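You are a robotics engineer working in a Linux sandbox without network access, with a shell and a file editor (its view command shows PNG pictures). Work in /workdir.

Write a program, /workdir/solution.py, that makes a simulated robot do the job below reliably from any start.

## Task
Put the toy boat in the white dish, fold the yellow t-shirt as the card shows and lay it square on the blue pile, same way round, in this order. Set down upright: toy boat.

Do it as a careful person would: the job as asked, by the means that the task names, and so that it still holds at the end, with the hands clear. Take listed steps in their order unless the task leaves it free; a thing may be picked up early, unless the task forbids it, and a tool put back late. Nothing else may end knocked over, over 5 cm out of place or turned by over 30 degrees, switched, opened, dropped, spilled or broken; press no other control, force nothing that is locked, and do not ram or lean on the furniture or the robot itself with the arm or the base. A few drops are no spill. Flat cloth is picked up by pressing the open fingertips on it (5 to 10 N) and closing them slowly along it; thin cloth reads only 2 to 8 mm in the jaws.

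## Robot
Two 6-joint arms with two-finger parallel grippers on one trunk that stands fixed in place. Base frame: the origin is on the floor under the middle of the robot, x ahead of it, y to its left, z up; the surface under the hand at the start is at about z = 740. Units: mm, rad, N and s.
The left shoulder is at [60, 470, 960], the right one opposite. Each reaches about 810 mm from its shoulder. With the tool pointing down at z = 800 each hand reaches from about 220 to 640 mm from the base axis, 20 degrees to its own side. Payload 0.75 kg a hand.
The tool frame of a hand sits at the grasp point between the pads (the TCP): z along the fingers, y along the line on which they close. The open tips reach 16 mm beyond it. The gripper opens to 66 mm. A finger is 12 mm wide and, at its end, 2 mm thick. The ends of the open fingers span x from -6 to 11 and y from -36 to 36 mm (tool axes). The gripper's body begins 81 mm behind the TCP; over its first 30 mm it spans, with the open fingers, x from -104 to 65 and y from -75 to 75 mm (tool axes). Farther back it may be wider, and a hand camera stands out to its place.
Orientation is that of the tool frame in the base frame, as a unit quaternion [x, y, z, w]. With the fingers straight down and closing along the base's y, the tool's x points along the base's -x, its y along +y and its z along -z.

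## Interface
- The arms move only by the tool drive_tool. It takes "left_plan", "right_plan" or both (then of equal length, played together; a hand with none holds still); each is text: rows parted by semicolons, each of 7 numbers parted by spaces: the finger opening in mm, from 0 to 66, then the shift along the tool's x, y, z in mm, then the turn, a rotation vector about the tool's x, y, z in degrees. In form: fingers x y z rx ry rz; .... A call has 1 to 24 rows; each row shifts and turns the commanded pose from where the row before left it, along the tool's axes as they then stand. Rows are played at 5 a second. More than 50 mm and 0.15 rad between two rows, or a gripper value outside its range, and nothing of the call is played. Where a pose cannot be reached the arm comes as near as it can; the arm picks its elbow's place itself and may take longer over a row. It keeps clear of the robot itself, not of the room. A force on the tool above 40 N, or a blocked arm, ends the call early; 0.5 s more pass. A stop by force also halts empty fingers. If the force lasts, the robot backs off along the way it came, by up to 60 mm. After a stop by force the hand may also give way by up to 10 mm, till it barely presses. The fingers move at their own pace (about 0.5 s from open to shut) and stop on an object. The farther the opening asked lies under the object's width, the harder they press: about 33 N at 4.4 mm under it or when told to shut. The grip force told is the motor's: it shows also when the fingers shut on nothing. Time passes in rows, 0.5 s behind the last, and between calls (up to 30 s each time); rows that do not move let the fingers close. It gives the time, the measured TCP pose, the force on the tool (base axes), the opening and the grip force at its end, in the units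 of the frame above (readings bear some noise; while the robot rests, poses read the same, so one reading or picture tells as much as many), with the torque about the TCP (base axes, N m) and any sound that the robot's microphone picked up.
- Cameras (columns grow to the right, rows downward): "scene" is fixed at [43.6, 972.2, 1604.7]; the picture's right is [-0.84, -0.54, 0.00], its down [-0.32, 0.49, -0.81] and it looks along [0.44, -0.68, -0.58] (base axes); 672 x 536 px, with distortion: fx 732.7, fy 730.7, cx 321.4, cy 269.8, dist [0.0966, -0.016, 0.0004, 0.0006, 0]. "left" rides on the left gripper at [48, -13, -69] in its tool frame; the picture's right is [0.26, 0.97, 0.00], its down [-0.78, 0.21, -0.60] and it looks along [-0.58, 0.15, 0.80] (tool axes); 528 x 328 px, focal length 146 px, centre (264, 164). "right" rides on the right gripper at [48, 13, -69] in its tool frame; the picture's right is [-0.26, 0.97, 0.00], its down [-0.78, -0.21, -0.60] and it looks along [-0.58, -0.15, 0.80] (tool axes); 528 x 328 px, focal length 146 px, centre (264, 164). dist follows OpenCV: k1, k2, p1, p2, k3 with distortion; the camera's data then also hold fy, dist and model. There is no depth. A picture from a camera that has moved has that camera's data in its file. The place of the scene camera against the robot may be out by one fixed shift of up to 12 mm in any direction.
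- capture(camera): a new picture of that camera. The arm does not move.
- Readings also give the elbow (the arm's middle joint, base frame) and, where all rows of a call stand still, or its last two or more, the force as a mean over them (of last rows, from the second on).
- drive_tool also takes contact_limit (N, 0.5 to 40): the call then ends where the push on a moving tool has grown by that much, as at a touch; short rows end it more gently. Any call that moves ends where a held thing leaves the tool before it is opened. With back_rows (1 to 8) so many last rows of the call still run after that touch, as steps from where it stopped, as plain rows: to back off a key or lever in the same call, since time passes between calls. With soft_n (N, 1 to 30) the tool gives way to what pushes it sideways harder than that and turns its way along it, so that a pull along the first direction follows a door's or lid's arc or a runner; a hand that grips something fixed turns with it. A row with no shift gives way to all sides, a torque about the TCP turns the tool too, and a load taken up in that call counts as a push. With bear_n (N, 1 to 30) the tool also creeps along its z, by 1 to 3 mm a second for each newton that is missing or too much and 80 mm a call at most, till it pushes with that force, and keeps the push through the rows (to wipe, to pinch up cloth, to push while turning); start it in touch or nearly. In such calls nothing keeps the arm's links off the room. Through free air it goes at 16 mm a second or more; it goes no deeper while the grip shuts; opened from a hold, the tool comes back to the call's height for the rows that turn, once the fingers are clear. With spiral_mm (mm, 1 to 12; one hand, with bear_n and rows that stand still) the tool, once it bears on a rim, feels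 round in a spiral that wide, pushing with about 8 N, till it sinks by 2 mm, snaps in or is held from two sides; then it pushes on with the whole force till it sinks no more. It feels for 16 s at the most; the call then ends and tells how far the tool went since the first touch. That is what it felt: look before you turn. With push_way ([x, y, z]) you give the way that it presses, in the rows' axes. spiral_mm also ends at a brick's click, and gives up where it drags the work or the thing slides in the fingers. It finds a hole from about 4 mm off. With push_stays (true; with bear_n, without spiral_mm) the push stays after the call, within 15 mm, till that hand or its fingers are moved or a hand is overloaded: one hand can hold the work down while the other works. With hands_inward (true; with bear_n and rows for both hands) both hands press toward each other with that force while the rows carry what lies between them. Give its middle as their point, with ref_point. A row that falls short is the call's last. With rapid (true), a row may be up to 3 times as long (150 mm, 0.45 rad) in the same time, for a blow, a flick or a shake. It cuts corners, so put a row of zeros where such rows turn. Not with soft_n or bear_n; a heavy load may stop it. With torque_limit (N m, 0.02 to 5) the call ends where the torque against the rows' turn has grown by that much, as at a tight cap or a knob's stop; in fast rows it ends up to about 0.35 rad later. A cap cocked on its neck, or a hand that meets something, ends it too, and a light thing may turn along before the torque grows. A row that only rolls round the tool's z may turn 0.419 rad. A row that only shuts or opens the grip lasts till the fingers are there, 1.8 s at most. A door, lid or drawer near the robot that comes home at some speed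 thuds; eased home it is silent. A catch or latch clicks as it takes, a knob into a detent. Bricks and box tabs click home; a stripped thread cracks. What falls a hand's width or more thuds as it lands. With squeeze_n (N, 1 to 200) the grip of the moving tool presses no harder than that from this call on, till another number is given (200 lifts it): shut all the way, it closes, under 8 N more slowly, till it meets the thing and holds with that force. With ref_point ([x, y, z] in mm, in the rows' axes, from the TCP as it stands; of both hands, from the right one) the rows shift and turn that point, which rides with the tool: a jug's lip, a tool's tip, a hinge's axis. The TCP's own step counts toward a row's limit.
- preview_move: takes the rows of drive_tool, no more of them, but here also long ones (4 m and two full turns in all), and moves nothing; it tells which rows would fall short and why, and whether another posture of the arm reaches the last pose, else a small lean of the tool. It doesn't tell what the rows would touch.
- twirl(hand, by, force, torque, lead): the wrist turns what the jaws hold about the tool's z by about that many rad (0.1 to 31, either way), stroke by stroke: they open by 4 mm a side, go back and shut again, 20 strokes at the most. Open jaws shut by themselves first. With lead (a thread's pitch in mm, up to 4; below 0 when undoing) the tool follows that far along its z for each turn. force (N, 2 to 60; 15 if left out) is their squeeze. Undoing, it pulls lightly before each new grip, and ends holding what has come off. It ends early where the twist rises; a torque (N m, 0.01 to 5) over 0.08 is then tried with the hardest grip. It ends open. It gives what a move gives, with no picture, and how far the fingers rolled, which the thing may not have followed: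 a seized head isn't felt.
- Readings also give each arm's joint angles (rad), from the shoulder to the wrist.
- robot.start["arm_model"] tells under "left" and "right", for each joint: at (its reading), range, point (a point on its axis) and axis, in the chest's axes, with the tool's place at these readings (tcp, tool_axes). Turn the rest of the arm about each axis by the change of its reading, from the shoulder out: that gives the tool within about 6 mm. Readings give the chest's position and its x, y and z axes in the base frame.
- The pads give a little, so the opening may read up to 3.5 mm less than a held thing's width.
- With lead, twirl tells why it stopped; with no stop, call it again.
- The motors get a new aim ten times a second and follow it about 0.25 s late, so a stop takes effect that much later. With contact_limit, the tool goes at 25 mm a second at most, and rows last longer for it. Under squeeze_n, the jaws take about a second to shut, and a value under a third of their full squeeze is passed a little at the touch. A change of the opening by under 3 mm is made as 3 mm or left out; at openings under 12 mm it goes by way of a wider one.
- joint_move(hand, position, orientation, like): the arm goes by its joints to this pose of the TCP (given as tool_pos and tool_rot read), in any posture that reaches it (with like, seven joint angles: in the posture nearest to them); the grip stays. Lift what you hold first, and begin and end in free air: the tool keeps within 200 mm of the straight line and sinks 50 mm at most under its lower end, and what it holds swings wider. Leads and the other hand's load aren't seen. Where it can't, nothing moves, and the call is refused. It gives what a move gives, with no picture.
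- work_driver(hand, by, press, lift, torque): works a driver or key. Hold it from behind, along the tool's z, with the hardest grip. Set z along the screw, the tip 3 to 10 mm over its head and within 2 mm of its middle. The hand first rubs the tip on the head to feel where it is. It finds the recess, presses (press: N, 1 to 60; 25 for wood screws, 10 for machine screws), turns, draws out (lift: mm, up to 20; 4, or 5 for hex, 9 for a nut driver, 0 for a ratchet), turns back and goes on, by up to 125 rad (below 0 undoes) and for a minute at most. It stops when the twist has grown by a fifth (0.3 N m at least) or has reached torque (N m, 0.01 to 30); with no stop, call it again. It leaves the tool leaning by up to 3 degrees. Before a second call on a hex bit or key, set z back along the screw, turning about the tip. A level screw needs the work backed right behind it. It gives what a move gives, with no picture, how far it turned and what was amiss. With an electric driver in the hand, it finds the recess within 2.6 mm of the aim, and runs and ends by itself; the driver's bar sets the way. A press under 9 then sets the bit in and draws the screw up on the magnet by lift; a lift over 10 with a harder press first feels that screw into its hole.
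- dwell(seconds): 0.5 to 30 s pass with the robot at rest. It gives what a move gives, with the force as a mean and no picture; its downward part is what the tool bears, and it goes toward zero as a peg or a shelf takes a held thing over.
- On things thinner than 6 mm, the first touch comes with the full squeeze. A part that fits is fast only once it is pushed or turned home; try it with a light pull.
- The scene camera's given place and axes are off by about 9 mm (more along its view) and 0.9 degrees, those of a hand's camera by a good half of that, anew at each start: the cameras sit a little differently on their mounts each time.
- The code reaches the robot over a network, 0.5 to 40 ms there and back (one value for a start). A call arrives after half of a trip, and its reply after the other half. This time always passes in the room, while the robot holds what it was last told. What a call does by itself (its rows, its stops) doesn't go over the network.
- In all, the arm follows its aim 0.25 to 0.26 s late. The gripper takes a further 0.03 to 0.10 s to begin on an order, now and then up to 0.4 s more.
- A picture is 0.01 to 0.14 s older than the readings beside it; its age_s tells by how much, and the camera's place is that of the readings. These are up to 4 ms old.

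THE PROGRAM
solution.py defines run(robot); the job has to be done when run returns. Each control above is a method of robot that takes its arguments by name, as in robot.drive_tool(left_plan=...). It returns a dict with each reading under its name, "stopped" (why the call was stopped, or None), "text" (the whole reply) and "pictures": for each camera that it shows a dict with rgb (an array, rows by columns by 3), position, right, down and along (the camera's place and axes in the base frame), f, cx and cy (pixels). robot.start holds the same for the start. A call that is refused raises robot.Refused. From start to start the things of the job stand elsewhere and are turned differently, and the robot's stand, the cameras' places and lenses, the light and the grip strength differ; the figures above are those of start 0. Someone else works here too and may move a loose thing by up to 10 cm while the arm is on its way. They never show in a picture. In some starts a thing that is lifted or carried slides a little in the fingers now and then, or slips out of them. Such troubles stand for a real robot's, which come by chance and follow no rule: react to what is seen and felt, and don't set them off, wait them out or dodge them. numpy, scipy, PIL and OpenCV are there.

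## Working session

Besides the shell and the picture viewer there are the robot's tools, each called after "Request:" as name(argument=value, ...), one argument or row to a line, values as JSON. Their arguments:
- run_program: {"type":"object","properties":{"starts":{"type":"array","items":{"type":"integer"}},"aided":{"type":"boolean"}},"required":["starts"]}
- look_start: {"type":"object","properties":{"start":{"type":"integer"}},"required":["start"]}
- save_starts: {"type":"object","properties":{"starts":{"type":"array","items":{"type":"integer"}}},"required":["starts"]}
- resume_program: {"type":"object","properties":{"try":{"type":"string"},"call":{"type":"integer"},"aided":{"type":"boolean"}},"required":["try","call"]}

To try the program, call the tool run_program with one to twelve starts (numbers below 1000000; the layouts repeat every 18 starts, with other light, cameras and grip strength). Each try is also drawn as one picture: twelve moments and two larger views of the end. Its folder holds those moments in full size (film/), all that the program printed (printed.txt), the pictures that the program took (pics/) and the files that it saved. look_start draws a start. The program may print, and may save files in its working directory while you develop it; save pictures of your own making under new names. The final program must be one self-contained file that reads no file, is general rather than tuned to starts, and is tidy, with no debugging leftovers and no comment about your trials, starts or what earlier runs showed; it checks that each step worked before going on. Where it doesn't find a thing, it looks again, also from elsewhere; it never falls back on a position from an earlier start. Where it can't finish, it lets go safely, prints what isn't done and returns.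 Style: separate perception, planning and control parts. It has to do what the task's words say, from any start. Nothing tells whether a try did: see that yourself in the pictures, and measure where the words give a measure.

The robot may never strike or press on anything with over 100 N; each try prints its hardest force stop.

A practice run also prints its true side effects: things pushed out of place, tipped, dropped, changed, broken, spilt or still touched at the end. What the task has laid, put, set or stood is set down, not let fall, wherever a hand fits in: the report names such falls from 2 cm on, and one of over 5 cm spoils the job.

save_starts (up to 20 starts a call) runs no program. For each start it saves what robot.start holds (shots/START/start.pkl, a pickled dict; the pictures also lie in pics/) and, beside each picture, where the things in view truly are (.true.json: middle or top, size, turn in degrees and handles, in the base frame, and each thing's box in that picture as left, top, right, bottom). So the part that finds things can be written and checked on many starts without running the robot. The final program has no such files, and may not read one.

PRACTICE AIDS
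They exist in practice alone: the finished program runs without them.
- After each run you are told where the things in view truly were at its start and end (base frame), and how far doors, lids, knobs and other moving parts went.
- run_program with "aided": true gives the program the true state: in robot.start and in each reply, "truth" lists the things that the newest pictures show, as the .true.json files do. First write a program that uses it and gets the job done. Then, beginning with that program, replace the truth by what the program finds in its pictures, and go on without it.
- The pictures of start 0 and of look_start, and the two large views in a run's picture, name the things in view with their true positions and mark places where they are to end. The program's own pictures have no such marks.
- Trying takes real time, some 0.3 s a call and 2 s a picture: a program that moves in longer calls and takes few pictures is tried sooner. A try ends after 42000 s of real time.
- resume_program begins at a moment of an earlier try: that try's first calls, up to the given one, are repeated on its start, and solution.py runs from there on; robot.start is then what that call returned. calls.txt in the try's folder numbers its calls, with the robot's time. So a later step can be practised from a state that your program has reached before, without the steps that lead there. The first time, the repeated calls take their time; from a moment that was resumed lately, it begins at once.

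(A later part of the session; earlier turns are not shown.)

```bash
cd /workdir/dev; wc -l src/*.py; cat src/p85_stack.py
```

```text
    34 src/p00_head.py
   226 src/p10_kin.py
   157 src/p20_control.py
   118 src/p30_calib.py
   119 src/p40_see.py
   216 src/p45_find.py
   207 src/p47_shirt.py
   235 src/p50_plan.py
   253 src/p55_clothplan.py
   221 src/p60_job.py
   160 src/p70_cloth.py
   148 src/p75_spread.py
   123 src/p80_fold.py
   228 src/p85_stack.py
  2445 total
# ======================================================================================
# The job: onto the pile
# ======================================================================================

BOTH_FLAPS = 6.0


class Stacker:
    """Turns the folded shirt over onto the pile.

    A pile that the right hand can't reach is slid nearer for that time; `home` is where it stood.
    """

    def __init__(self, bench, hands):
        self.bench, self.hands, self.arms = bench, hands, bench.arms
        self.home = None

    def view(self, box):
        return [shot for u in (-50, 45) for shot in self.bench.look({"left": at_height(box.world((u, 0)), PILE_TOP)}, 390, box.yaw)]

    def find_pile(self, covered=False):
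        """Measures the pile from straight above, with the yellow shirt if that covers it."""
        pile = self.bench.room.pile
        for _ in range(3):
            shots = self.view(pile)
            mask = blue_mask(shots, PILE_TOP - 6)
            if covered:
                mask |= yellow_mask(shots, PILE_TOP + 16) & (pile.distance(CLOTH.xy) < 60)
            if CLOTH.area(largest(mask)) < 15000:
                raise Trouble("the pile can't be seen")
            seen, pile = pile, folded_box(largest(mask), pile.yaw)
            print('pile', pile, DBG.R.truth.get('folded blue t-shirt', {}).get('centre'), DBG.R.truth.get('folded blue t-shirt', {}).get('yaw'))  #DBG
            if norm(seen.centre - pile.centre) < 20:
                break
        self.bench.room = self.bench.room._replace(pile=pile)

    def push_pile(self, place):
        """Slides the pile sideways along the table."""
        arms, room = self.arms, self.bench.room
        self.home = self.home or room.pile
        first, last = pushing_poses(room.pile, place)
        self.bench.travel({"left": moved(first, UP * 90)}, {"left": OPEN})
        arms.move(Leg({"left": moved(first, UP * 6)}, step=25))
        arms.settle(["left"], tries=1)
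        arms.move(Leg({"left": first}), Leg({"left": last}, step=10))
        print('pushed', room.pile.local(place.centre), arms.tip('left') - tip_of(last), arms.force['left'])  #DBG
        back = moved(last, unit(first.p - last.p) * 26)
        arms.move(Leg({"left": back}, step=20), Leg({"left": moved(back, UP * 100)}))
        self.bench.room = room._replace(pile=place)

    def fetch_pile(self, paths, covered=False):
        self.find_pile(covered)
        for _ in range(3):
            pile = self.bench.room.pile
            place = plan_pile_place(pile, paths)
            if norm(place.centre - pile.centre) < 7:
                return
            self.push_pile(place._replace(centre=place.world((0, -10))))
            self.find_pile(covered)

    def return_pile(self):
        for slack in (15, 30):
            if self.home is not None and abs(self.bench.room.pile.local(self.home.centre)[1]) > slack:
                self.push_pile(self.home)
                self.find_pile(covered=True)

    def take_fold(self, package, grasps):
        """Pinches the fold; a hand that has only the outer layer takes it again, farther in.

        Gives where the hands hold it: the thicker pinch has gathered more of the package's length.
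        """
        hands, opening = self.hands, self.arms.opening
        for again in (True, True, False):
            hands.pinch(grasps, 60)
            hands.carry(hands.shift(UP * 30, 12))
            print('fold held', self.arms.opening)  #DBG
            thin = [hand for hand in HANDS if opening[hand] < BOTH_FLAPS]
            if not (thin and again):
                gathered = {hand: np.clip(2.3 * (opening[hand] - opening[other(hand)]), -5, 5) for hand in HANDS}
                return {hand: inside(grasps[hand], gathered[hand]).point for hand in HANDS}
            hands.carry(hands.shift(-UP * 26, 12))
            hands.release(thin, opening=50)
            grasps = {hand: grasp._replace(point=grasp.point + turned((-5, 10 * MIRROR[hand]), package.yaw) * (hand in thin))
                      for hand, grasp in grasps.items()}

    def turn_over(self, frame, package, grasps):
        """Lifts the package by its fold, and lays it collar first so that its underside comes up."""
        hands = self.hands
        self.fetch_pile(laying_paths(frame.centre, {hand: grasp.point for hand, grasp in grasps.items()}))
        pile, paths = self.bench.room.pile, laying_paths(frame.centre, self.take_fold(package, grasps))
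        (first, _, height), span = (paths["left"][0] + paths["right"][0]) / 2, (paths["left"] - paths["right"])[0, 1]
        hands.carry(hands.pair(package, 0, span, TABLE_Z + height - 45, 22), hands.pair(package, -30, span, PILE_TOP + height, 22))
        print('hanging', self.arms.opening)  #DBG
        hands.carry(hands.pair(pile, first, span, PILE_TOP + height + 25, 34),
                    hands.leg({hand: over_pile(pile, paths[hand][0]) for hand in HANDS}, 12))
        trim = hands.true_up()
        DBG.scene('over')  #DBG
        for k, (step, share) in enumerate(((12, 1.0), (22, 0.7), (22, 0.3), (14, 0.0)), 1):
            hands.carry(hands.leg({hand: over_pile(pile, paths[hand][k]) + share * trim[hand] for hand in HANDS}, step))
            print('  lay', *[self.arms.tip(h) - over_pile(pile, paths[h][k]) for h in HANDS])  #DBG
        self.arms.settle(HANDS, 5.0, 1)
        print('laid', *[(self.arms.tip(h) - hands.tips[h], self.arms.opening[h]) for h in HANDS])  #DBG
        hands.release(opening=24, away=dict.fromkeys(HANDS, turned((-14, 0), pile.yaw)))

    def pat(self):
        """Presses the shirt smooth with spread fingertips, from the collar to the fold."""
        pile = self.bench.room.pile
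        poses = [tip_pose(at_height(pile.world((u, v * (-1) ** row)), PILE_TOP + 9), tool_axes(pile.yaw))
                 for row, u in enumerate((55, 15, -22, -56, -88)) for v in (43, -43)]
        self.bench.travel({"left": moved(poses[0], UP * 60)}, {"left": 50.0})
        for pose in poses:
            above = {"left": moved(pose, UP * 50)}
            self.arms.move(Leg(above), Leg(), Leg({"left": pose}, step=20), Leg(rows=2), Leg(above, step=30))

    def inspect(self):
        """The shirt on the pile, and the middle of its collar."""
        pile = self.bench.room.pile
        shots = self.view(pile)
        cloth = Cloth(shots, self.bench.room, PILE_TOP + 16)
        DBG.show('pile', cloth, [], [traced(np.vstack([b.corners(), b.corners()[:1]])) for b in (pile,)])  #DBG
        return cloth, find_collar(shots, pile, PILE_TOP + 16)

    def draw_collar(self, collar, aside):
        """Draws the shirt's top layer sideways by the shoulder that leads."""
        hands, pile = self.hands, self.bench.room.pile
        shoulder = collar + turned((-34, np.copysign(62, aside)), pile.yaw)
        hands.pinch({"left": Grasp(shoulder, pile.yaw + np.pi)}, 26, PILE_TOP + 4)
        hands.carry(hands.shift(UP * 14, 8), hands.shift(at_height(turned((DBG.ahead * abs(aside), aside + 3), pile.yaw), 0), 8))
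        self.arms.settle(["left"], tries=1)
        hands.release(opening=20)

    def neaten(self):
        """Smooths the shirt and brings its collar to the middle; gives the worst flaw that is left."""
        pile = self.bench.room.pile
        for again in (True, False):
            self.pat()
            cloth, collar = self.inspect()
            flaw = worst_flaw(cloth, collar, pile)
            if again and DBG.neaten(self, collar): continue  #DBG
            if not again or collar is None or flaw[0] < 0.6 or abs(pile.local(collar)[1]) < 13:
                return flaw
            self.draw_collar(collar, np.clip(-0.85 * pile.local(collar)[1], -24, 24))

    def unfold(self):
        """Lifts the folded shirt off the pile by both shoulders, and lays it out face down."""
        self.fetch_pile({hand: np.array([(115, -60 * MIRROR[hand], TABLE_Z - PILE_TOP)]) for hand in HANDS}, covered=True)
        hands, pile, (cloth, _) = self.hands, self.bench.room.pile, self.inspect()
        spreader = Spreader(self.bench, hands)
        hands.pinch({hand: Grasp(cloth.farthest(turned((1, -MIRROR[hand]), pile.yaw), band=30), pile.yaw + np.pi)
                     for hand in HANDS}, z=PILE_TOP + 4)
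        span = hands.span() + 10
        hands.carry(hands.shift(at_height(turned((-70, 0), pile.yaw), 160)), hands.shift(at_height(turned((-40, 0), pile.yaw), 140)))
        spreader.hang_up(span)
        spreader.lay_open(span)

    def clear(self):
        """Takes the shirt off the pile, in an orderly way if it lies there whole."""
        hands = self.hands
        for orderly in (True, False, False, False):
            pile = self.bench.room.pile
            yellow = CLOTH.depth(yellow_mask(self.view(pile), PILE_TOP + 10)) > 14
            on_pile = yellow & (pile.distance(CLOTH.xy) < -22)
            if not on_pile.any():
                break
            try:
                if orderly and CLOTH.area(on_pile) > 10000:
                    self.unfold()
                else:
                    point = CLOTH.xy.reshape(-1, 2)[CLOTH.depth(on_pile).argmax()]
                    hands.pinch({"left": Grasp(point, pile.yaw + np.pi)}, 36, PILE_TOP)
                    hands.carry(hands.shift(UP * 120, 25), hands.leg({"left": at_height(pile.world((0, -40)), TABLE_Z + 470)}))
            except Mishap as mishap:
                print("Trying again:", mishap)
            hands.put_down()
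        self.find_pile()
        self.return_pile()


# ======================================================================================
# The whole job
# ======================================================================================

PATIENCE_S = 1500.0


def fold_and_stack(bench, boat_job):
    """Spreads, folds and stacks the shirt. Starts over until it is neat, at first with a margin for what isn't seen."""
    hands = ClothHands(bench)
    stacker = Stacker(bench, hands)
    try:
        while True:
            try:
                frame = Spreader(bench, hands).run()
                boat_job.run()
                stacker.turn_over(*Folder(bench, hands, frame).run())
                share, flaw = stacker.neaten()
            except Mishap as mishap:
                share, flaw = np.inf, str(mishap)
                hands.put_down()
            share = DBG.judge(share, flaw)  #DBG
            if share <= np.interp(bench.arms.time / PATIENCE_S, [0.4, 1.0], [0.72, 1.0]):
                return
            if bench.arms.time > PATIENCE_S:
                raise Trouble(flaw)
            print("Folding the shirt again:", flaw)
            stacker.clear()
    finally:
        hands.put_down()
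        stacker.return_pile()


def run(robot):
    bench = Bench(robot)
    DBG.bench = bench  #DBG
    undone = "the toy boat is not in the dish and the t-shirt is not folded"
    try:
        boat_job = BoatJob(bench, bench.survey())
        DBG.surveyed()  #DBG
        boat_job.run()
        undone = "the t-shirt does not lie neatly on the pile"
        fold_and_stack(bench, boat_job)
        undone = "the toy boat does not stand in the dish"
        boat_job.check()
        print("Done.")
    except (Trouble, robot.Refused) as trouble:
        print(f"Not done: {undone} ({trouble}).")
        DBG.trace()  #DBG
    bench.withdraw()
```

```bash
cd /workdir/dev; cat src/p80_fold.py; cat src/p75_spread.py
```

```text
# ======================================================================================
# The job: folding the shirt
# ======================================================================================

HANDS_APART = 126.0
STRIP_SIDE = np.array([(u, fold_line(u)) for u in range(60, 401, 20)])
STRIP_ENDS = np.vstack([COLLAR, HEM[np.abs(HEM[:, 1]) < 60]])
RIGHT_OUTLINE = np.vstack([STRIP_ENDS, mirrored(SHOULDER_SEAM), mirrored(SIDE_SEAM)])
LEFT_OUTLINE = np.vstack([STRIP_ENDS, STRIP_SIDE])
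STRIP_OUTLINE = np.vstack([LEFT_OUTLINE, mirrored(STRIP_SIDE)])


class Folder:
    """Folds the face-down shirt: both sides in, then the hem to the collar. Side 1 is left, -1 right."""

    def __init__(self, bench, hands, frame):
        self.bench, self.hands, self.frame = bench, hands, frame
        self.cloth = None

    def view(self, u):
        return self.bench.look({"right": at_height(self.frame.world((u, 0)), TABLE_Z)}, 400, self.frame.yaw)

    def look(self, outline):
        """Sees the cloth afresh, and finds the shirt's frame by the part of its outline that should show."""
        self.cloth = Cloth(self.view(90) + self.view(340), self.bench.room, TABLE_Z + 10)
        self.frame = self.cloth.fit(outline, self.frame)
        print('frame', self.frame.centre, round(np.degrees(self.frame.yaw), 1), round(self.cloth.agreement(outline, self.frame), 2), ' '.join('%d:%d/%d' % (u, self.cloth.edge(self.frame, u, 1), self.cloth.edge(self.frame, u, -1)) for u in range(40, 440, 40)))  #DBG
        DBG.show('fold', self.cloth, [], [self.frame.world(outline), self.frame.world(STRIP_OUTLINE)])  #DBG
        if self.cloth.agreement(outline, self.frame, 18.0) < 0.6:
            raise Mishap("the shirt has lost its shape")

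    def corner(self, side):
        return self.frame.local(self.cloth.farthest(turned((1, side), self.frame.yaw), band=26))

    def sleeve(self, side, u, onto=None):
        """The outermost place on a sleeve, about at u, that the fingers can get at, and draw `onto` a new frame."""
        rim = self.cloth.points[np.abs(self.cloth.depth(self.cloth.points) - EDGE_INSET) < 2]
        local = self.frame.local(rim[(rim[:, 0] > 215) & (self.bench.room.pile.distance(rim) > 36)])
        local = local[(onto or self.frame).world(local)[:, 0] > 210]
        return local[np.argmax(side * local[:, 1] - 0.012 * (local[:, 0] - u) ** 2)]

    def bulge(self, side, first, last):
        """How far the cloth sticks out most over a fold line between two u, and where to take it there."""
        over, u = max((self.cloth.edge(self.frame, u, side) - fold_line(u), u) for u in range(first, last + 1, 15))
        return over, np.array([u, side * (fold_line(u) + over - EDGE_INSET)])

    def seam(self, side, u):
        return np.array([u, side * (self.cloth.edge(self.frame, u, side) - EDGE_INSET)])

    def turn_in(self, points, onto=None, slack=(0, 0)):
        """Folds one side over, holding it at {hand: point}.

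        The shirt is first drawn `onto` a new frame. `slack` leads from the points to where they would lie in flat cloth.
        """
        hands, frame, room = self.hands, self.frame, self.bench.room
        side = np.sign(next(iter(points.values()))[1])
        hands.pinch({hand: Grasp(frame.world(point), frame.yaw - side * np.pi / 2) for hand, point in points.items()})
        if onto is not None:
            self.frame = frame = onto
            ends = {hand: frame.world(point - (0, 6)) for hand, point in points.items()}
            high = min(thing.distance(end) for thing in (room.pile, room.dish) for end in ends.values()) < 26
            hands.carry(hands.shift(UP * (55 if high else 15), 20),
                        hands.leg({hand: at_height(end, TABLE_Z + (62 if high else 25)) for hand, end in ends.items()}, 16))
        flat = {hand: point + slack for hand, point in points.items()}
        ends = shift_into_reach({hand: at_height(frame.world(folded_in(point)), TABLE_Z + 13) for hand, point in flat.items()})
        print('turn in', points, {hand: (folded_in(point), frame.local(ends[hand]) - folded_in(point)) for hand, point in flat.items()})  #DBG
        hands.carry(hands.arc(ends, {hand: max(0.72 * (abs(v) - fold_line(u)), 45) for hand, (u, v) in flat.items()}))
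        hands.release(opening=24, away=dict.fromkeys(points, turned((0, -10 * side), frame.yaw)))

    def sides(self):
        """The left side with both hands; the right, which only the right hand reaches, in two goes."""
        self.look(FLAT_OUTLINE)
        strip = plan_strip(self.bench.room, self.frame, self.sleeve(1, 130))
        self.turn_in({"right": self.sleeve(1, 130, strip), "left": self.corner(1)}, strip)
        self.look(RIGHT_OUTLINE)
        self.turn_in({"right": self.seam(-1, 385)}, slack=(0, 6))
        self.look(LEFT_OUTLINE)
        self.turn_in({"right": self.sleeve(-1, 165)}, slack=(-20, -33))

    def trim(self):
        """Rolls in what still sticks out over a fold line."""
        self.look(STRIP_OUTLINE)
        for _ in range(3):
            over, point = max((self.bulge(side, 70, 415) for side in (1, -1)), key=lambda bulge: bulge[0])
            if over < 20:
                return
            print('trim', over, point)  #DBG
            self.turn_in({nearest_hand(self.frame.world(folded_in(point))): point})
            self.look(STRIP_OUTLINE)

    def hem(self):
        """Rolls the hem's half over the collar's, low and taut so that it lies down smooth."""
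        hands, frame = self.hands, self.frame
        left, right = self.corner(1) - (2, 6), self.corner(-1)
        right[1] -= np.clip(HANDS_APART - (left - right)[1], 0, 12)
        print('hem', left, right)  #DBG
        grasps = {hand: Grasp(frame.world(corner), frame.yaw + np.pi - MIRROR[hand] * 0.6, frame.yaw + MIRROR[hand] * 1.2)
                  for hand, corner in zip(HANDS, (left, right))}
        hands.pinch(eased(self.bench.room, grasps, frame.yaw + np.pi), 44, spared=-direction(frame.yaw))
        paths = {hand: hem_path(frame, hands.tips[hand], yaw_of(hands.axes[hand])) for hand in HANDS}
        hands.carry(*(hands.leg(shift_into_reach({hand: paths[hand][k] for hand in HANDS}), step)
                      for k, step in enumerate((15, 25, 25, 25, 20, 12))))
        DBG.scene('hemdown')  #DBG
        hands.release(opening=24, away=dict.fromkeys(HANDS, turned((-8, 0), frame.yaw)))

    def package(self):
        """The shirt's frame, its folded box, which points from the collar to the fold, and the grasps to lift it by."""
        cloth = Cloth(self.view(50) + self.view(150), self.bench.room, TABLE_Z + 16)
        box = folded_box(cloth.mask, self.frame.yaw)
        grasps = plan_fold_grasps(cloth, box)
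        print('package', box, round(np.degrees(box.yaw - self.frame.yaw), 1), [self.frame.local(g.point) for g in grasps.values()])  #DBG
        DBG.show('package', cloth, [g.point for g in grasps.values()], [traced(np.vstack([box.corners(), box.corners()[:1]]))])  #DBG
        if np.abs(box.size - self.bench.room.pile.size - (-15, 10)).max() > 45:
            raise Mishap("the shirt has not folded to the right size")
        return self.frame, box, grasps

    def run(self):
        self.sides()
        self.trim()
        self.hem()
        return self.package()


# ======================================================================================
# The job: spreading the shirt out
# ======================================================================================

HEM_SPAN = 2 * HALF_WIDTH - 24
FREE_SPAN = 220.0
GIVE_UP_S = 2200.0


class Spreader:
    """Turns a heap into a shirt that lies flat and face down.

    Stretched between two of its tips and laid down, the shirt soon shows its hem.
    Held by the hem's corners, it hangs open.
    """

    def __init__(self, bench, hands):
        self.bench, self.hands, self.arms = bench, hands, bench.arms
        self.flat, self.open = plan_flat_lay(bench.room), plan_open_lay(bench.room)
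        self.last_lay, self.chance = self.open, np.random.default_rng(int(self.arms.time))

    def overview(self):
        shots = []
        for x in (275, 505):
            shots += self.bench.look({"left": (x, 40, TABLE_Z), "right": (x, -280, TABLE_Z)}, 400, 0.0)
        cloth = Cloth(shots, self.bench.room, TABLE_Z + 5)
        left_end = cloth.farthest((0, 1))
        if left_end[1] < 140:
            return cloth
        return Cloth(shots + self.bench.look({"left": at_height(left_end + (0, 30), TABLE_Z)}, 400, 0.0), self.bench.room, TABLE_Z + 5)

    def hang(self, frame, u, span, height, step):
        return self.hands.pair(frame, u, span, TABLE_Z + height, step, upright=True)

    def hang_up(self, span):
        self.hands.carry(self.hands.lift_apart(100, span), self.hang(self.open, -150, span, 460, 44))

    def lay_open(self, span):
        """Lays the hanging shirt down toward the robot."""
        DBG.scene('stretch')  #DBG
        slack = span - 0.1 * max(span - 200, 0)
        self.hands.carry(*(self.hang(self.open, *stage) for stage
                           in ((-10, span, 440, 30), (0, span, 405, 12), (-200, span, 160, 42), (-320, slack, 40, 36))))
        self.hands.release()
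        self.last_lay = self.open

    def stretch(self):
        """Draws the hands apart until the cloth between them holds them back; gives that distance."""
        hands, arms = self.hands, self.arms
        self.hang_up(max(hands.span(), FREE_SPAN))
        free_lag = 14.0
        for span in np.arange(hands.span() + 20, 600, 20):
            hands.carry(self.hang(self.open, -150, span, 460, 30))
            apart = norm(arms.tip("left") - arms.tip("right"))
            print('   stretch %.0f %.0f' % (span, apart))  #DBG
            free_lag = min(free_lag, span - apart)
            if span - apart > free_lag + 15:
                return apart + 12
        raise Mishap("there is no cloth between the hands")

    def open_up(self, cloth, count):
        """Stretches the shirt between its likely sleeves and lays it down; each further time it guesses more freely."""
        grasps = plan_sleeve_grasps(cloth, self.bench.room, direction(self.last_lay.yaw), count <= 2,
                                    lambda: self.chance.normal(0, 50.0 * (count > 3)))
        if grasps is None:
            return self.gather(cloth)
        DBG.show('tips', cloth, [g.point for g in grasps.values()], [cloth.stitched_edge()])  #DBG
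        self.hands.pinch(grasps)
        self.lay_open(self.stretch())

    def gather(self, cloth):
        """Takes a shirt that offers no two tips with one hand, and puts it down in the middle of the table."""
        inner = cloth.points[cloth.depth(cloth.points) > 15]
        point = inner[np.argmin(norm(inner - MIDDLE) - 3 * np.minimum(self.bench.room.pile.distance(inner), 50))]
        self.hands.pinch({nearest_hand(point): Grasp(point, 0.0)}, 44)
        self.hands.carry(self.hands.shift(UP * 300))
        self.hands.put_down()

    def lay_flat(self, grasps):
        """Lets the shirt hang from its hem and lays it on the table, collar first."""
        hands, frame = self.hands, self.flat
        hands.pinch(grasps)
        apart = norm(grasps["left"].point - grasps["right"].point)
        span = np.clip(HEM_SPAN - 10, apart, 1.25 * apart) + 4
        hands.carry(hands.shift(UP * 70), self.hang(frame, 170, span, 380, 40),
                    self.hang(frame, 10, span, 465, 36), self.hang(frame, -10, span, 450, 12))
        DBG.scene('hem')  #DBG
        hands.carry(*(self.hang(frame, u, span, height, step)
                      for u, height, step in ((-5, 430, 20), (365, 40, 36), (390, 25, 25), (415, 7, 20))))
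        hands.release(opening=24, away={hand: turned((8, -8 * MIRROR[hand]), frame.yaw) for hand in HANDS})
        self.last_lay = frame

    def swap_hem(self, grasps):
        """Turns the hem to where each hand reaches the other's corner; gives those grasps."""
        hands, frame = self.hands, plan_hem_swap(self.bench.room)
        hands.pinch(grasps)
        hands.carry(hands.shift(UP * 70), *(self.hang(frame, u, HEM_SPAN, height, step) for u, height, step
                                            in ((-180, 400, 40), (-180, 220, 40), (-25, 35, 36), (0, 10, 20))))
        hands.release(opening=24)
        grasps = plan_hem_grasps(self.overview(), self.bench.room, Frame(frame.world((14 - LENGTH, 0)), frame.yaw), True)
        if grasps is None:
            raise Mishap("the hem has not come to lie open")
        return grasps

    def hang_by_hem(self, cloth, frame, face_up):
        """Lays the shirt flat if the hands can take its hem; tells whether they could."""
        room = self.bench.room
        grasps = plan_hem_grasps(cloth, room, frame, face_up)
        if grasps is None:
            return False
        DBG.show('hem', cloth, [g.point for g in grasps.values()], [frame.world(HEM_END)])  #DBG
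        if not takeable(room, grasps):
            crossed = {other(hand): grasp for hand, grasp in grasps.items()}
            if not takeable(room, crossed):
                return False
            grasps = self.swap_hem(crossed)
        self.lay_flat(grasps)
        return True

    def run(self):
        """Gives the frame of the shirt once it lies ready for folding."""
        hangs = stretches = 0
        while self.arms.time < GIVE_UP_S:
            DBG.round(self)  #DBG
            cloth = self.overview()
            face_up, whole = cloth.printed > 1200, cloth.fit(FLAT_OUTLINE, self.flat)
            print('whole', whole, round(cloth.agreement(FLAT_OUTLINE, whole), 2), near_frame(whole, self.flat))  #DBG
            if not face_up and cloth.agreement(FLAT_OUTLINE, whole) > 0.8 and near_frame(whole, self.flat):
                DBG.show('flat', cloth, [], [whole.world(FLAT_OUTLINE)])  #DBG
                return whole
            frame = cloth.fitted_hem() or cloth.stitched_hem() or (self.flat if hangs and self.last_lay is self.flat else None)
            print('hem fit', 'F' if cloth.fitted_hem() else 'S' if frame else '-', frame, 'print', cloth.printed)  #DBG
            hangs += 1
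            try:
                if not (frame and hangs <= 2 and self.hang_by_hem(cloth, frame, face_up)):
                    hangs, stretches = 0, stretches + 1
                    self.open_up(cloth, stretches)
            except Mishap as mishap:
                print("Looking at the shirt again:", mishap)
                self.hands.put_down()
        raise Trouble("the shirt would not lie flat")


def near_frame(frame, wanted):
    ends = [(0, 0), (LENGTH, 0)]
    return norm(frame.world(ends) - wanted.world(ends)).max() < 55
```

```bash
cd /workdir/dev; cat src/p00_head.py src/p10_kin.py src/p20_control.py src/p30_calib.py
```

```text
"""Put the toy boat in the dish, then fold the yellow t-shirt and lay it on the blue pile.

Parts: geometry and kinematics, control, perception, planning, and the job's steps.
Lengths are in mm, angles in rad, positions in the robot's base frame.
"""
import itertools
from collections import namedtuple

import cv2
import numpy as np
from scipy import ndimage
from scipy.optimize import least_squares
from scipy.spatial import cKDTree
from scipy.spatial.transform import Rotation

class DBG: pass  #DBG
HANDS = ("left", "right")
TABLE_Z = 740.0
PILE_TOP = TABLE_Z + 42
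UP = np.array([0.0, 0.0, 1.0])


class Trouble(Exception):
    """A step of the job could not be done."""


class Mishap(Trouble):
    """Something did not go as a step expected; things have to be looked at afresh."""


class OutOfReach(Mishap):
    """A planned move leads where an arm cannot go."""


# ======================================================================================
# Geometry and kinematics
# ======================================================================================

SHOULDER = {"left": np.array([60.0, 470.0, 960.0]), "right": np.array([60.0, -470.0, 960.0])}
MIRROR = {"left": -1.0, "right": 1.0}
UPPER_ARM = np.array([60.0, 0.0, 300.0])
UPPER_ARM_LOWEST = 1.385
FOREARM = 300.0
WRIST_TO_TCP, WRIST_SPAN = 199.7, 590.0
TCP_TO_TIP, TIP_TO_BODY = 16.0, 97.0
TRUNK_FACE, TRUNK_TOP = 170.0, 865.0
JOINT_LOW = np.array([-3.05, -1.81, 0.2, -3.05, -1.83, -3.05])
JOINT_HIGH = np.array([3.05, 1.22, 3.10, 3.05, 2.19, 3.05])

Pose = namedtuple("Pose", "p R")


def other(hand):
    return "left" if hand == "right" else "right"


def norm(v):
    return np.linalg.norm(v, axis=-1)


def unit(v):
    v = np.asarray(v, float)
    return v / np.maximum(norm(v), 1e-9)[..., None]


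def wrap(angle):
    return (angle + np.pi) % (2 * np.pi) - np.pi


def heading(v):
    return np.arctan2(v[1], v[0])


def direction(angle):
    return np.array([np.cos(angle), np.sin(angle)])


def left_of(v):
    return np.array([-v[1], v[0]])


def at_height(xy, z):
    xy = np.asarray(xy, float)[..., :2]
    return np.concatenate([xy, np.full(xy.shape[:-1] + (1,), z)], axis=-1)


def rot_y(angle):
    c, s = np.cos(angle), np.sin(angle)
    return np.array([[c, 0, s], [0, 1, 0], [-s, 0, c]])


def rot_z(angle):
    c, s = np.cos(angle), np.sin(angle)
    return np.array([[c, -s, 0], [s, c, 0], [0, 0, 1]])


def turned(points, angle):
    return np.asarray(points, float) @ rot_z(angle)[:2, :2].T


def from_rotvec(vector):
    return Rotation.from_rotvec(vector).as_matrix()


def to_rotvec(matrix):
    return Rotation.from_matrix(matrix).as_rotvec()


def moved(pose, shift):
    return Pose(pose.p + shift, pose.R)


def blend(a, b, t):
    return Pose(a.p + (b.p - a.p) * t, a.R @ from_rotvec(to_rotvec(a.R.T @ b.R) * t))


def tool_axes(yaw, lean=0.0, toward=None):
    """Fingers down and closing across `yaw`, then leaned to point toward an azimuth."""
    toward = yaw if toward is None else toward
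    axis = np.array([np.sin(toward), -np.cos(toward), 0.0])
    return from_rotvec(axis * lean) @ rot_z(yaw) @ np.diag([-1.0, 1.0, -1.0])


def tip_pose(tip, axes):
    """The tool pose that has the middle between the fingertips at `tip`."""
    return Pose(np.asarray(tip, float) - axes[:, 2] * TCP_TO_TIP, axes)


def tip_of(pose):
    return pose.p + pose.R[:, 2] * TCP_TO_TIP


def forward(hand, q):
    sign = MIRROR[hand]
    upper = rot_z(sign * q[0]) @ rot_y(q[1])
    fore = upper @ rot_y(q[2])
    axes = fore @ rot_z(sign * q[3]) @ rot_y(q[4]) @ rot_z(sign * q[5])
    wrist = SHOULDER[hand] + upper @ UPPER_ARM + fore[:, 2] * FOREARM
    return Pose(wrist + axes[:, 2] * WRIST_TO_TCP, axes)


def inverse(hand, pose):
    """Joint angles with the elbow up and the wrist bent down; None when out of reach."""
    sign, upper = MIRROR[hand], norm(UPPER_ARM)
    crank = np.arctan2(UPPER_ARM[0], UPPER_ARM[2])
    wrist = pose.p - pose.R[:, 2] * WRIST_TO_TCP - SHOULDER[hand]
    span = norm(wrist)
    if not 60 < span < upper + FOREARM:
        return None
    swing = heading(wrist)
    rise = np.arccos((upper ** 2 + span ** 2 - FOREARM ** 2) / (2 * upper * span))
    shoulder = np.arctan2(norm(wrist[:2]), wrist[2]) - rise - crank
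    elbow = np.arccos((span ** 2 - upper ** 2 - FOREARM ** 2) / (2 * upper * FOREARM)) + crank
    rest = (rot_z(swing) @ rot_y(shoulder + elbow)).T @ pose.R
    return np.array([sign * swing, shoulder, elbow, sign * np.arctan2(rest[1, 2], rest[0, 2]),
                     np.arccos(np.clip(rest[2, 2], -1, 1)), sign * np.arctan2(rest[2, 1], -rest[2, 0])])


def within_span(hand, pose):
    """Whether shoulder and elbow bring the wrist to this pose with a margin."""
    wrist = pose.p - pose.R[:, 2] * WRIST_TO_TCP - SHOULDER[hand]
    lowest_elbow = np.array([np.sin(UPPER_ARM_LOWEST), np.cos(UPPER_ARM_LOWEST)]) * norm(UPPER_ARM)
    in_plane = np.array([norm(wrist[:2]), wrist[2]])
    return 60 < norm(wrist) < WRIST_SPAN and (in_plane[1] > lowest_elbow[1] or norm(in_plane - lowest_elbow) < FOREARM)


def clear_of_trunk(pose):
    """Whether the gripper stays off the robot's trunk, a low slab behind the table's edge."""
    tip = tip_of(pose)
    body = tip - pose.R[:, 2] * TIP_TO_BODY
    return tip[2] > TRUNK_TOP or (tip[0] > 205 and body[0] > 268 - 0.3 * (tip[2] - TABLE_Z))


def reachable(hand, pose):
    """Whether the arm takes this pose inside its limits and away from singular postures."""
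    if not (within_span(hand, pose) and clear_of_trunk(pose)):
        return False
    q = inverse(hand, pose)
    return bool(np.all(q > JOINT_LOW + 0.1) and np.all(q < JOINT_HIGH - 0.02)
                and 0.2 < q[4] < 2.07 and abs(q[3]) < 1.9 and abs(q[5]) < 2.9)


def points_in(boxes):
    return np.array([point for box in boxes for point in itertools.product(*np.linspace(*box, 4).T)])


# Corners of boxes in the tool's axes: round the gripper's body, its fingers, their tips, its camera and the wrist.
GRIPPER_BOXES = np.array([[[-104, -75, -135], [65, 75, -81]], [[-15, -50, -81], [15, 50, -20]],
                          [[-8, -30, -20], [11, 30, 16]], [[28, -34, -95], [62, 34, -60]],
                          [[-50, -50, -250], [50, 50, -135]]], float)
GRIPPER_POINTS = points_in(GRIPPER_BOXES)
# More closely, the body is a cross of the fingers' rail and a bracket.
BODY_POINTS = points_in([[[-40, -75, -135], [40, 75, -81]], [[-104, -34, -135], [65, 34, -81]], *GRIPPER_BOXES[3:]])


def body_points(pose):
    """Points all over the gripper behind its fingers."""
    return pose.p + BODY_POINTS @ pose.R.T


def hand_gap(a, b):
    """About how much room is left between two grippers at these poses."""
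    def gap(one, two):
        points = (one.p + GRIPPER_POINTS @ one.R.T - two.p) @ two.R
        beyond = np.maximum(GRIPPER_BOXES[:, 0] - points[:, None], points[:, None] - GRIPPER_BOXES[:, 1])
        return (norm(np.maximum(beyond, 0)) + np.minimum(beyond.max(axis=-1), 0)).min()

    return 200.0 if norm(a.p - b.p) > 520 else min(gap(a, b), gap(b, a))


def azimuth(hand, point):
    return heading(np.asarray(point)[:2] - SHOULDER[hand][:2])


def nearest_hand(point):
    return min(HANDS, key=lambda hand: norm(point[:2] - SHOULDER[hand][:2]))


def leaned(pose, angle, toward):
    """The pose turned about its fingertips, so that it points more toward an azimuth."""
    return tip_pose(tip_of(pose), from_rotvec(np.array([np.sin(toward), -np.cos(toward), 0.0]) * angle) @ pose.R)


def yaw_of(axes):
    """The tool's yaw, once its lean is taken out."""
    upright = from_rotvec(unit(np.cross(axes[:, 2], -UP)) * np.arccos(np.clip(-axes[2, 2], -1, 1))) @ axes
    return heading(-upright[:, 0])


def made_reachable(hand, pose):
    """The pose with as little lean added or taken away as lets the arm reach it; None if none does."""
    if reachable(hand, pose):
        return pose
    tip = tip_of(pose)
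    for share in (0.0, 0.5, 1.0):
        start = tip_pose(tip, blend(pose, Pose(tip, tool_axes(yaw_of(pose.R))), share).R)
        straight_wrist = within_span(hand, start) and inverse(hand, start)[4] < 1.2
        for sign, angle in itertools.product((-1, 1) if straight_wrist else (1, -1), np.arange(0.0, 1.7, 0.02)):
            trial = leaned(start, sign * angle, azimuth(hand, tip))
            for _ in range(20):
                trial = trial if clear_of_trunk(trial) else leaned(trial, 0.04, np.pi)
            if reachable(hand, trial):
                return trial
    return None


def kept_apart(poses, movable, gap):
    """Both hands' poses, the movable ones turned about their fingertips until the gap is kept; or None."""
    poses = dict(poses)
    turns = [from_rotvec(0.05 * unit(axis)) for axis in itertools.product((-1, 0, 1), (-1, 0, 1), (0,)) if any(axis)]
    for _ in range(25):
        if hand_gap(*poses.values()) >= gap:
            return poses
        for hand in movable:
            trials = [tip_pose(tip_of(poses[hand]), turn @ poses[hand].R) for turn in turns + [rot_z(0.1), rot_z(-0.1)]]
            trials = [trial for trial in trials if reachable(hand, trial) and body_points(trial)[:, 2].min() > TABLE_Z + 8]
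            poses[hand] = max(trials, key=lambda trial: hand_gap(trial, poses[other(hand)]), default=poses[hand])
    return None


# ======================================================================================
# Control
# ======================================================================================

OPEN, SHUT = 66.0, 0.0
ROWS_PER_CALL = 24
ROW_SHIFT, ROW_TURN = 46.0, 0.135
HAND_GAP = 14.0

Leg = namedtuple("Leg", "poses grips step rows", defaults=({}, {}, 44.0, 1))


class Arms:
    """Moves both hands to true poses.

    The robot takes steps relative to its last command, so that command is tracked here.
    `offset` holds the calibrated errors of the joint readings, `push` what is added to
    the commanded joints to overcome their friction. After a stop a hand is `adrift`: its
    command is known only roughly until it is anchored again.
    """

    def __init__(self, robot):
        self.robot = robot
        self.offset = {hand: np.zeros(6) for hand in HANDS}
        self.push = {hand: np.zeros(6) for hand in HANDS}
        self.grip = {hand: OPEN for hand in HANDS}
        self.read, self.opening, self.force = {}, {}, {}
        self.adrift = set(HANDS)
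        self._note(robot.start)
        self.command = dict(self.read)
        self.goal = dict(self.read)

    def _note(self, reply):
        self.time = reply["time_s"]
        for hand in HANDS:
            axes = Rotation.from_quat(reply[hand + "_tool_rot"]).as_matrix()
            self.read[hand] = Pose(np.array(reply[hand + "_tool_pos"], float), axes)
            self.opening[hand] = reply[hand + "_opening"]
            self.force[hand] = np.array(reply[hand + "_wrist_force"], float)

    def _shifted(self, hand, pose, change):
        q = inverse(hand, pose)
        return pose if q is None else forward(hand, q + change)

    def pose(self, hand):
        """Where the tool truly is."""
        return self._shifted(hand, self.read[hand], self.offset[hand])

    def tip(self, hand):
        return tip_of(self.pose(hand))

    def set_offsets(self, offset):
        self.offset = offset
        self.goal = {hand: self._shifted(hand, self.command[hand], offset[hand] - self.push[hand])
                     for hand in HANDS}

    def _row(self, hand, pose, grip):
        last = self.command[hand]
        aim = self._shifted(hand, pose, self.push[hand] - self.offset[hand])
        shift = np.round(last.R.T @ (aim.p - last.p), 2)
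        turn = np.round(np.degrees(to_rotvec(last.R.T @ aim.R)), 3)
        self.command[hand] = Pose(last.p + last.R @ shift, last.R @ from_rotvec(np.radians(turn)))
        return "%.1f %.2f %.2f %.2f %.3f %.3f %.3f" % (grip, *shift, *turn)

    @staticmethod
    def _count_rows(starts, ends, step, turn):
        return int(np.ceil(max([max(norm(ends[h].p - starts[h].p) / step,
                                    norm(to_rotvec(starts[h].R.T @ ends[h].R)) / turn) for h in ends] + [1])))

    def _feasible(self, poses, others):
        """The poses, leaned as far as the arms' reach and the other hand demand."""
        fixed = {hand: made_reachable(hand, pose) for hand, pose in poses.items()}
        if any(pose is None for pose in fixed.values()):
            print('UNREACHABLE', {h: (tip_of(p), p.R[:, 2]) for h, p in poses.items() if fixed[h] is None})  #DBG
            raise OutOfReach("a move would leave the arms' reach")
        fixed = kept_apart({**others, **fixed}, poses, min(hand_gap(*others.values()), HAND_GAP))
        if fixed is None:
            print('HANDS MEET', {h: tip_of(p) for h, p in poses.items()})  #DBG
            raise OutOfReach("a move would make the hands meet")
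        return {hand: fixed[hand] for hand in poses}

    def _interpolate(self, legs, rapid):
        """One (poses, grips) pair for each row; every pose is one that the arm can reach."""
        rows, poses, grips = [], dict(self.goal), dict(self.grip)
        most_shift, most_turn = np.array([ROW_SHIFT, ROW_TURN]) * (3 if rapid else 1)
        for leg in legs:
            starts, ends, grips = dict(poses), self._feasible(leg.poses, poses), {**grips, **leg.grips}
            count = max(leg.rows, self._count_rows(starts, ends, leg.step, 0.9 * most_turn))
            for t in np.arange(1, count + 1) / count:
                stop = self._feasible({hand: blend(starts[hand], ends[hand], t) for hand in ends}, poses)
                pieces = self._count_rows(poses, stop, most_shift, most_turn)
                rows += [({**poses, **{hand: blend(poses[hand], stop[hand], part) for hand in stop}}, grips)
                         for part in np.arange(1, pieces + 1) / pieces]
                poses = rows[-1][0]
        return rows

    def move(self, *legs, **options):
        """Plays the legs one after the other; False if the robot stopped or fell short on the way."""
        hands = [h for h in HANDS if any(h in leg.poses or h in leg.grips for leg in legs)]
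        if any(leg.step > ROW_SHIFT for leg in legs):
            options["rapid"] = True
        rows = self._interpolate(legs, "rapid" in options)
        for first in range(0, len(rows), ROWS_PER_CALL):
            part = rows[first:first + ROWS_PER_CALL]
            plans = {hand + "_plan": ";".join(self._row(hand, poses[hand], grips[hand]) for poses, grips in part)
                     for hand in hands}
            reply = self.robot.drive_tool(**plans, **options)
            self._note(reply)
            self.goal, self.grip = part[-1]
            short = [hand for hand in hands if hand + " hand out of reach" in reply["text"]]
            self.adrift.update(short)
            if 'out of reach' in reply['text']: print('TEXT', short, [l for l in reply['text'].split('\n') if 'out of reach' in l])  #DBG
            if reply["stopped"] or any(norm(self.tip(hand) - tip_of(self.goal[hand])) > 30 for hand in short):
                for hand in hands:
                    self._restart_from_reading(hand)
                return False
        return True

    def _restart_from_reading(self, hand):
        self.adrift.add(hand)
        self.command[hand] = self.read[hand]
        self.goal[hand] = self.pose(hand)
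        self.push[hand] = np.zeros(6)

    def book_creep(self, hand):
        """Takes the level way that a pressing move has crept into the tracked command."""
        crept = at_height(self.tip(hand) - tip_of(self.goal[hand]), 0)
        self.goal[hand], self.command[hand] = moved(self.goal[hand], crept), moved(self.command[hand], crept)
        self.adrift.add(hand)

    def go(self, poses, step=44.0):
        """A straight move that ends at rest."""
        return self.move(Leg(poses, step=step), Leg())

    def anchor(self, hand, pose):
        """A move in free air to an absolute pose, which makes the tracked command exact."""
        aim = self._shifted(hand, pose, -self.offset[hand])
        self._note(self.robot.joint_move(hand=hand, position=aim.p.tolist(),
                                         orientation=Rotation.from_matrix(aim.R).as_quat().tolist()))
        self.command[hand], self.goal[hand], self.push[hand] = aim, pose, np.zeros(6)
        self.adrift.discard(hand)

    def settle(self, hands, tolerance=2.0, tries=3):
        """Works off what friction leaves between the goal and the true fingertips."""
        for _ in range(tries):
            off = [h for h in hands if norm(self.tip(h) - tip_of(self.goal[h])) > tolerance]
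            if not off:
                return
            for hand in off:
                error = inverse(hand, self.goal[hand]) - inverse(hand, self.pose(hand))
                self.push[hand] = np.clip(self.push[hand] + error, -0.035, 0.035)
            self.move(Leg({hand: self.goal[hand] for hand in off}))

    def capture(self, hand):
        return Shot(hand, self.robot.capture(camera=hand)["pictures"][hand], self.read[hand], self.opening[hand])


# ======================================================================================
# Perception: cameras and their calibration
# ======================================================================================

class Shot:
    """A picture of a hand's camera, with the readings at which it was taken."""

    def __init__(self, hand, picture, tool, opening):
        self.hand, self.opening = hand, opening
        self.rgb = np.asarray(picture["rgb"])
        self.focal = picture["f"]
        self.centre = np.array([picture["cx"], picture["cy"]]) - 0.5
        self.joints = inverse(hand, tool)
        axes = Rotation.from_matrix(np.array([picture[k] for k in ("right", "down", "along")]).T).as_matrix()
        self.mount = Pose(tool.R.T @ (picture["position"] - tool.p), tool.R.T @ axes)
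        self.place(np.zeros(12))

    def place(self, errors):
        """Sets the camera's pose from six joint offsets and the mount's shift and turn."""
        tool = forward(self.hand, self.joints + errors[:6])
        self.position = tool.p + tool.R @ (self.mount.p + errors[6:9])
        self.axes = tool.R @ from_rotvec(errors[9:]) @ self.mount.R
        return self

    def local_rays(self, pixels):
        return unit(at_height((np.asarray(pixels, float) - self.centre) / self.focal, 1.0))

    def rays(self, pixels):
        return self.local_rays(pixels) @ self.axes.T

    def on_plane(self, pixels, z):
        rays = self.rays(pixels)
        return self.position + rays * ((z - self.position[2]) / np.minimum(rays[..., 2:], -1e-3))

    def project(self, points):
        local = (points - self.position) @ self.axes
        depth = local[..., 2:]
        return np.where(depth > 5, local[..., :2] / np.maximum(depth, 5) * self.focal + self.centre, -1e4)


def features(shot):
    """SIFT points of the room, as pixels and descriptors; the black robot is left out."""
    top = shot.rgb.max(axis=2).astype(int)
    black = ((top < 45) & (top - shot.rgb.min(axis=2) < 10)).astype(np.uint8)
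    free = 1 - cv2.dilate(cv2.morphologyEx(black, cv2.MORPH_OPEN, np.ones((7, 7))), np.ones((11, 11)))
    grey = cv2.resize(cv2.cvtColor(shot.rgb, cv2.COLOR_RGB2GRAY), None, fx=1.5, fy=1.5,
                      interpolation=cv2.INTER_CUBIC)
    sift = cv2.SIFT_create(1200, contrastThreshold=0.02, enable_precise_upscale=True)
    points, words = sift.detectAndCompute(grey, cv2.resize(free, grey.shape[::-1]))
    if len(points) < 2:
        return np.zeros((0, 2)), np.zeros((0, 128), np.float32)
    pixels = (np.array([point.pt for point in points]) + 0.5) / 1.5 - 0.5
    return pixels, np.sqrt(words / np.maximum(words.sum(axis=1, keepdims=True), 1))


class Matches:
    """Points of the room that were recognised in two pictures each."""

    def __init__(self, shots):
        self.shots = shots
        found = [features(shot) for shot in shots]
        index, rays = [], []
        for a, b in itertools.combinations(range(len(shots)), 2):
            (pixels_a, words_a), (pixels_b, words_b) = found[a], found[b]
            if min(len(words_a), len(words_b)) < 2 or norm(shots[a].position - shots[b].position) < 30:
                continue
            gap = 2 - 2 * words_a @ words_b.T
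            best, least = gap.argmin(axis=1), np.partition(gap, 1, axis=1)
            keep = (least[:, 0] < 0.6 * least[:, 1]) & (gap.argmin(axis=0)[best] == np.arange(len(best)))
            index.append(np.tile([a, b], (keep.sum(), 1)))
            rays.append(np.stack([shots[a].local_rays(pixels_a[keep]),
                                  shots[b].local_rays(pixels_b[best[keep]])], axis=1))
        self.index, self.local = np.concatenate(index), np.concatenate(rays)

    def _lines(self):
        positions = np.array([shot.position for shot in self.shots])[self.index]
        axes = np.array([shot.axes for shot in self.shots])[self.index]
        return positions, np.einsum("nkij,nkj->nki", axes, self.local)

    def misses(self):
        """The angle by which the two rays of each match pass each other."""
        positions, rays = self._lines()
        normals = np.cross(unit(positions[:, 1] - positions[:, 0])[:, None], rays)
        return (normals[:, 0] * rays[:, 1]).sum(axis=1) / np.sqrt((normals ** 2).sum(axis=(1, 2)) + 1e-4)

    def points(self):
        """Where the rays of the good, well separated matches cross."""
        positions, rays = self._lines()
        normal = np.cross(rays[:, 0], rays[:, 1])
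        across = np.cross(positions[:, 1] - positions[:, 0], rays[:, 1])
        along = (across * normal).sum(axis=1) / np.maximum(norm(normal) ** 2, 1e-9)
        keep = (np.abs(self.misses()) < 0.003) & (norm(normal) > 0.15) & (along > 50)
        return (positions[:, 0] + rays[:, 0] * along[:, None])[keep]


ERROR_SPREAD = np.array([0.017, 0.006, 0.006, 0.05, 0.035, 0.025, 4.5, 4.5, 4.5, 0.008, 0.008, 0.008])


def calibrate(matches):
    """Each arm's joint offsets and camera mount, such that the matched rays meet."""
    def errors_of(x):
        return dict(zip(HANDS, x.reshape(2, -1) * ERROR_SPREAD))

    def misses(x):
        errors = errors_of(x)
        for shot in matches.shots:
            shot.place(errors[shot.hand])
        return matches.misses()

    x = np.zeros(2 * len(ERROR_SPREAD))
    for scale in np.geomspace(0.05, 0.0015, 16).tolist() + [0.0015] * 4:
        miss = misses(x)
        slope = np.array([(misses(x + step) - miss) / 1e-3 for step in np.eye(len(x)) * 1e-3]).T
        weight = 0.15 / scale ** 2 / (1 + (miss / scale) ** 2) ** 2
        x -= np.linalg.solve((slope.T * weight) @ slope + np.eye(len(x)), slope.T @ (weight * miss) + x)
    return errors_of(x), int(np.sum(np.abs(misses(x)) < 0.003))
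```

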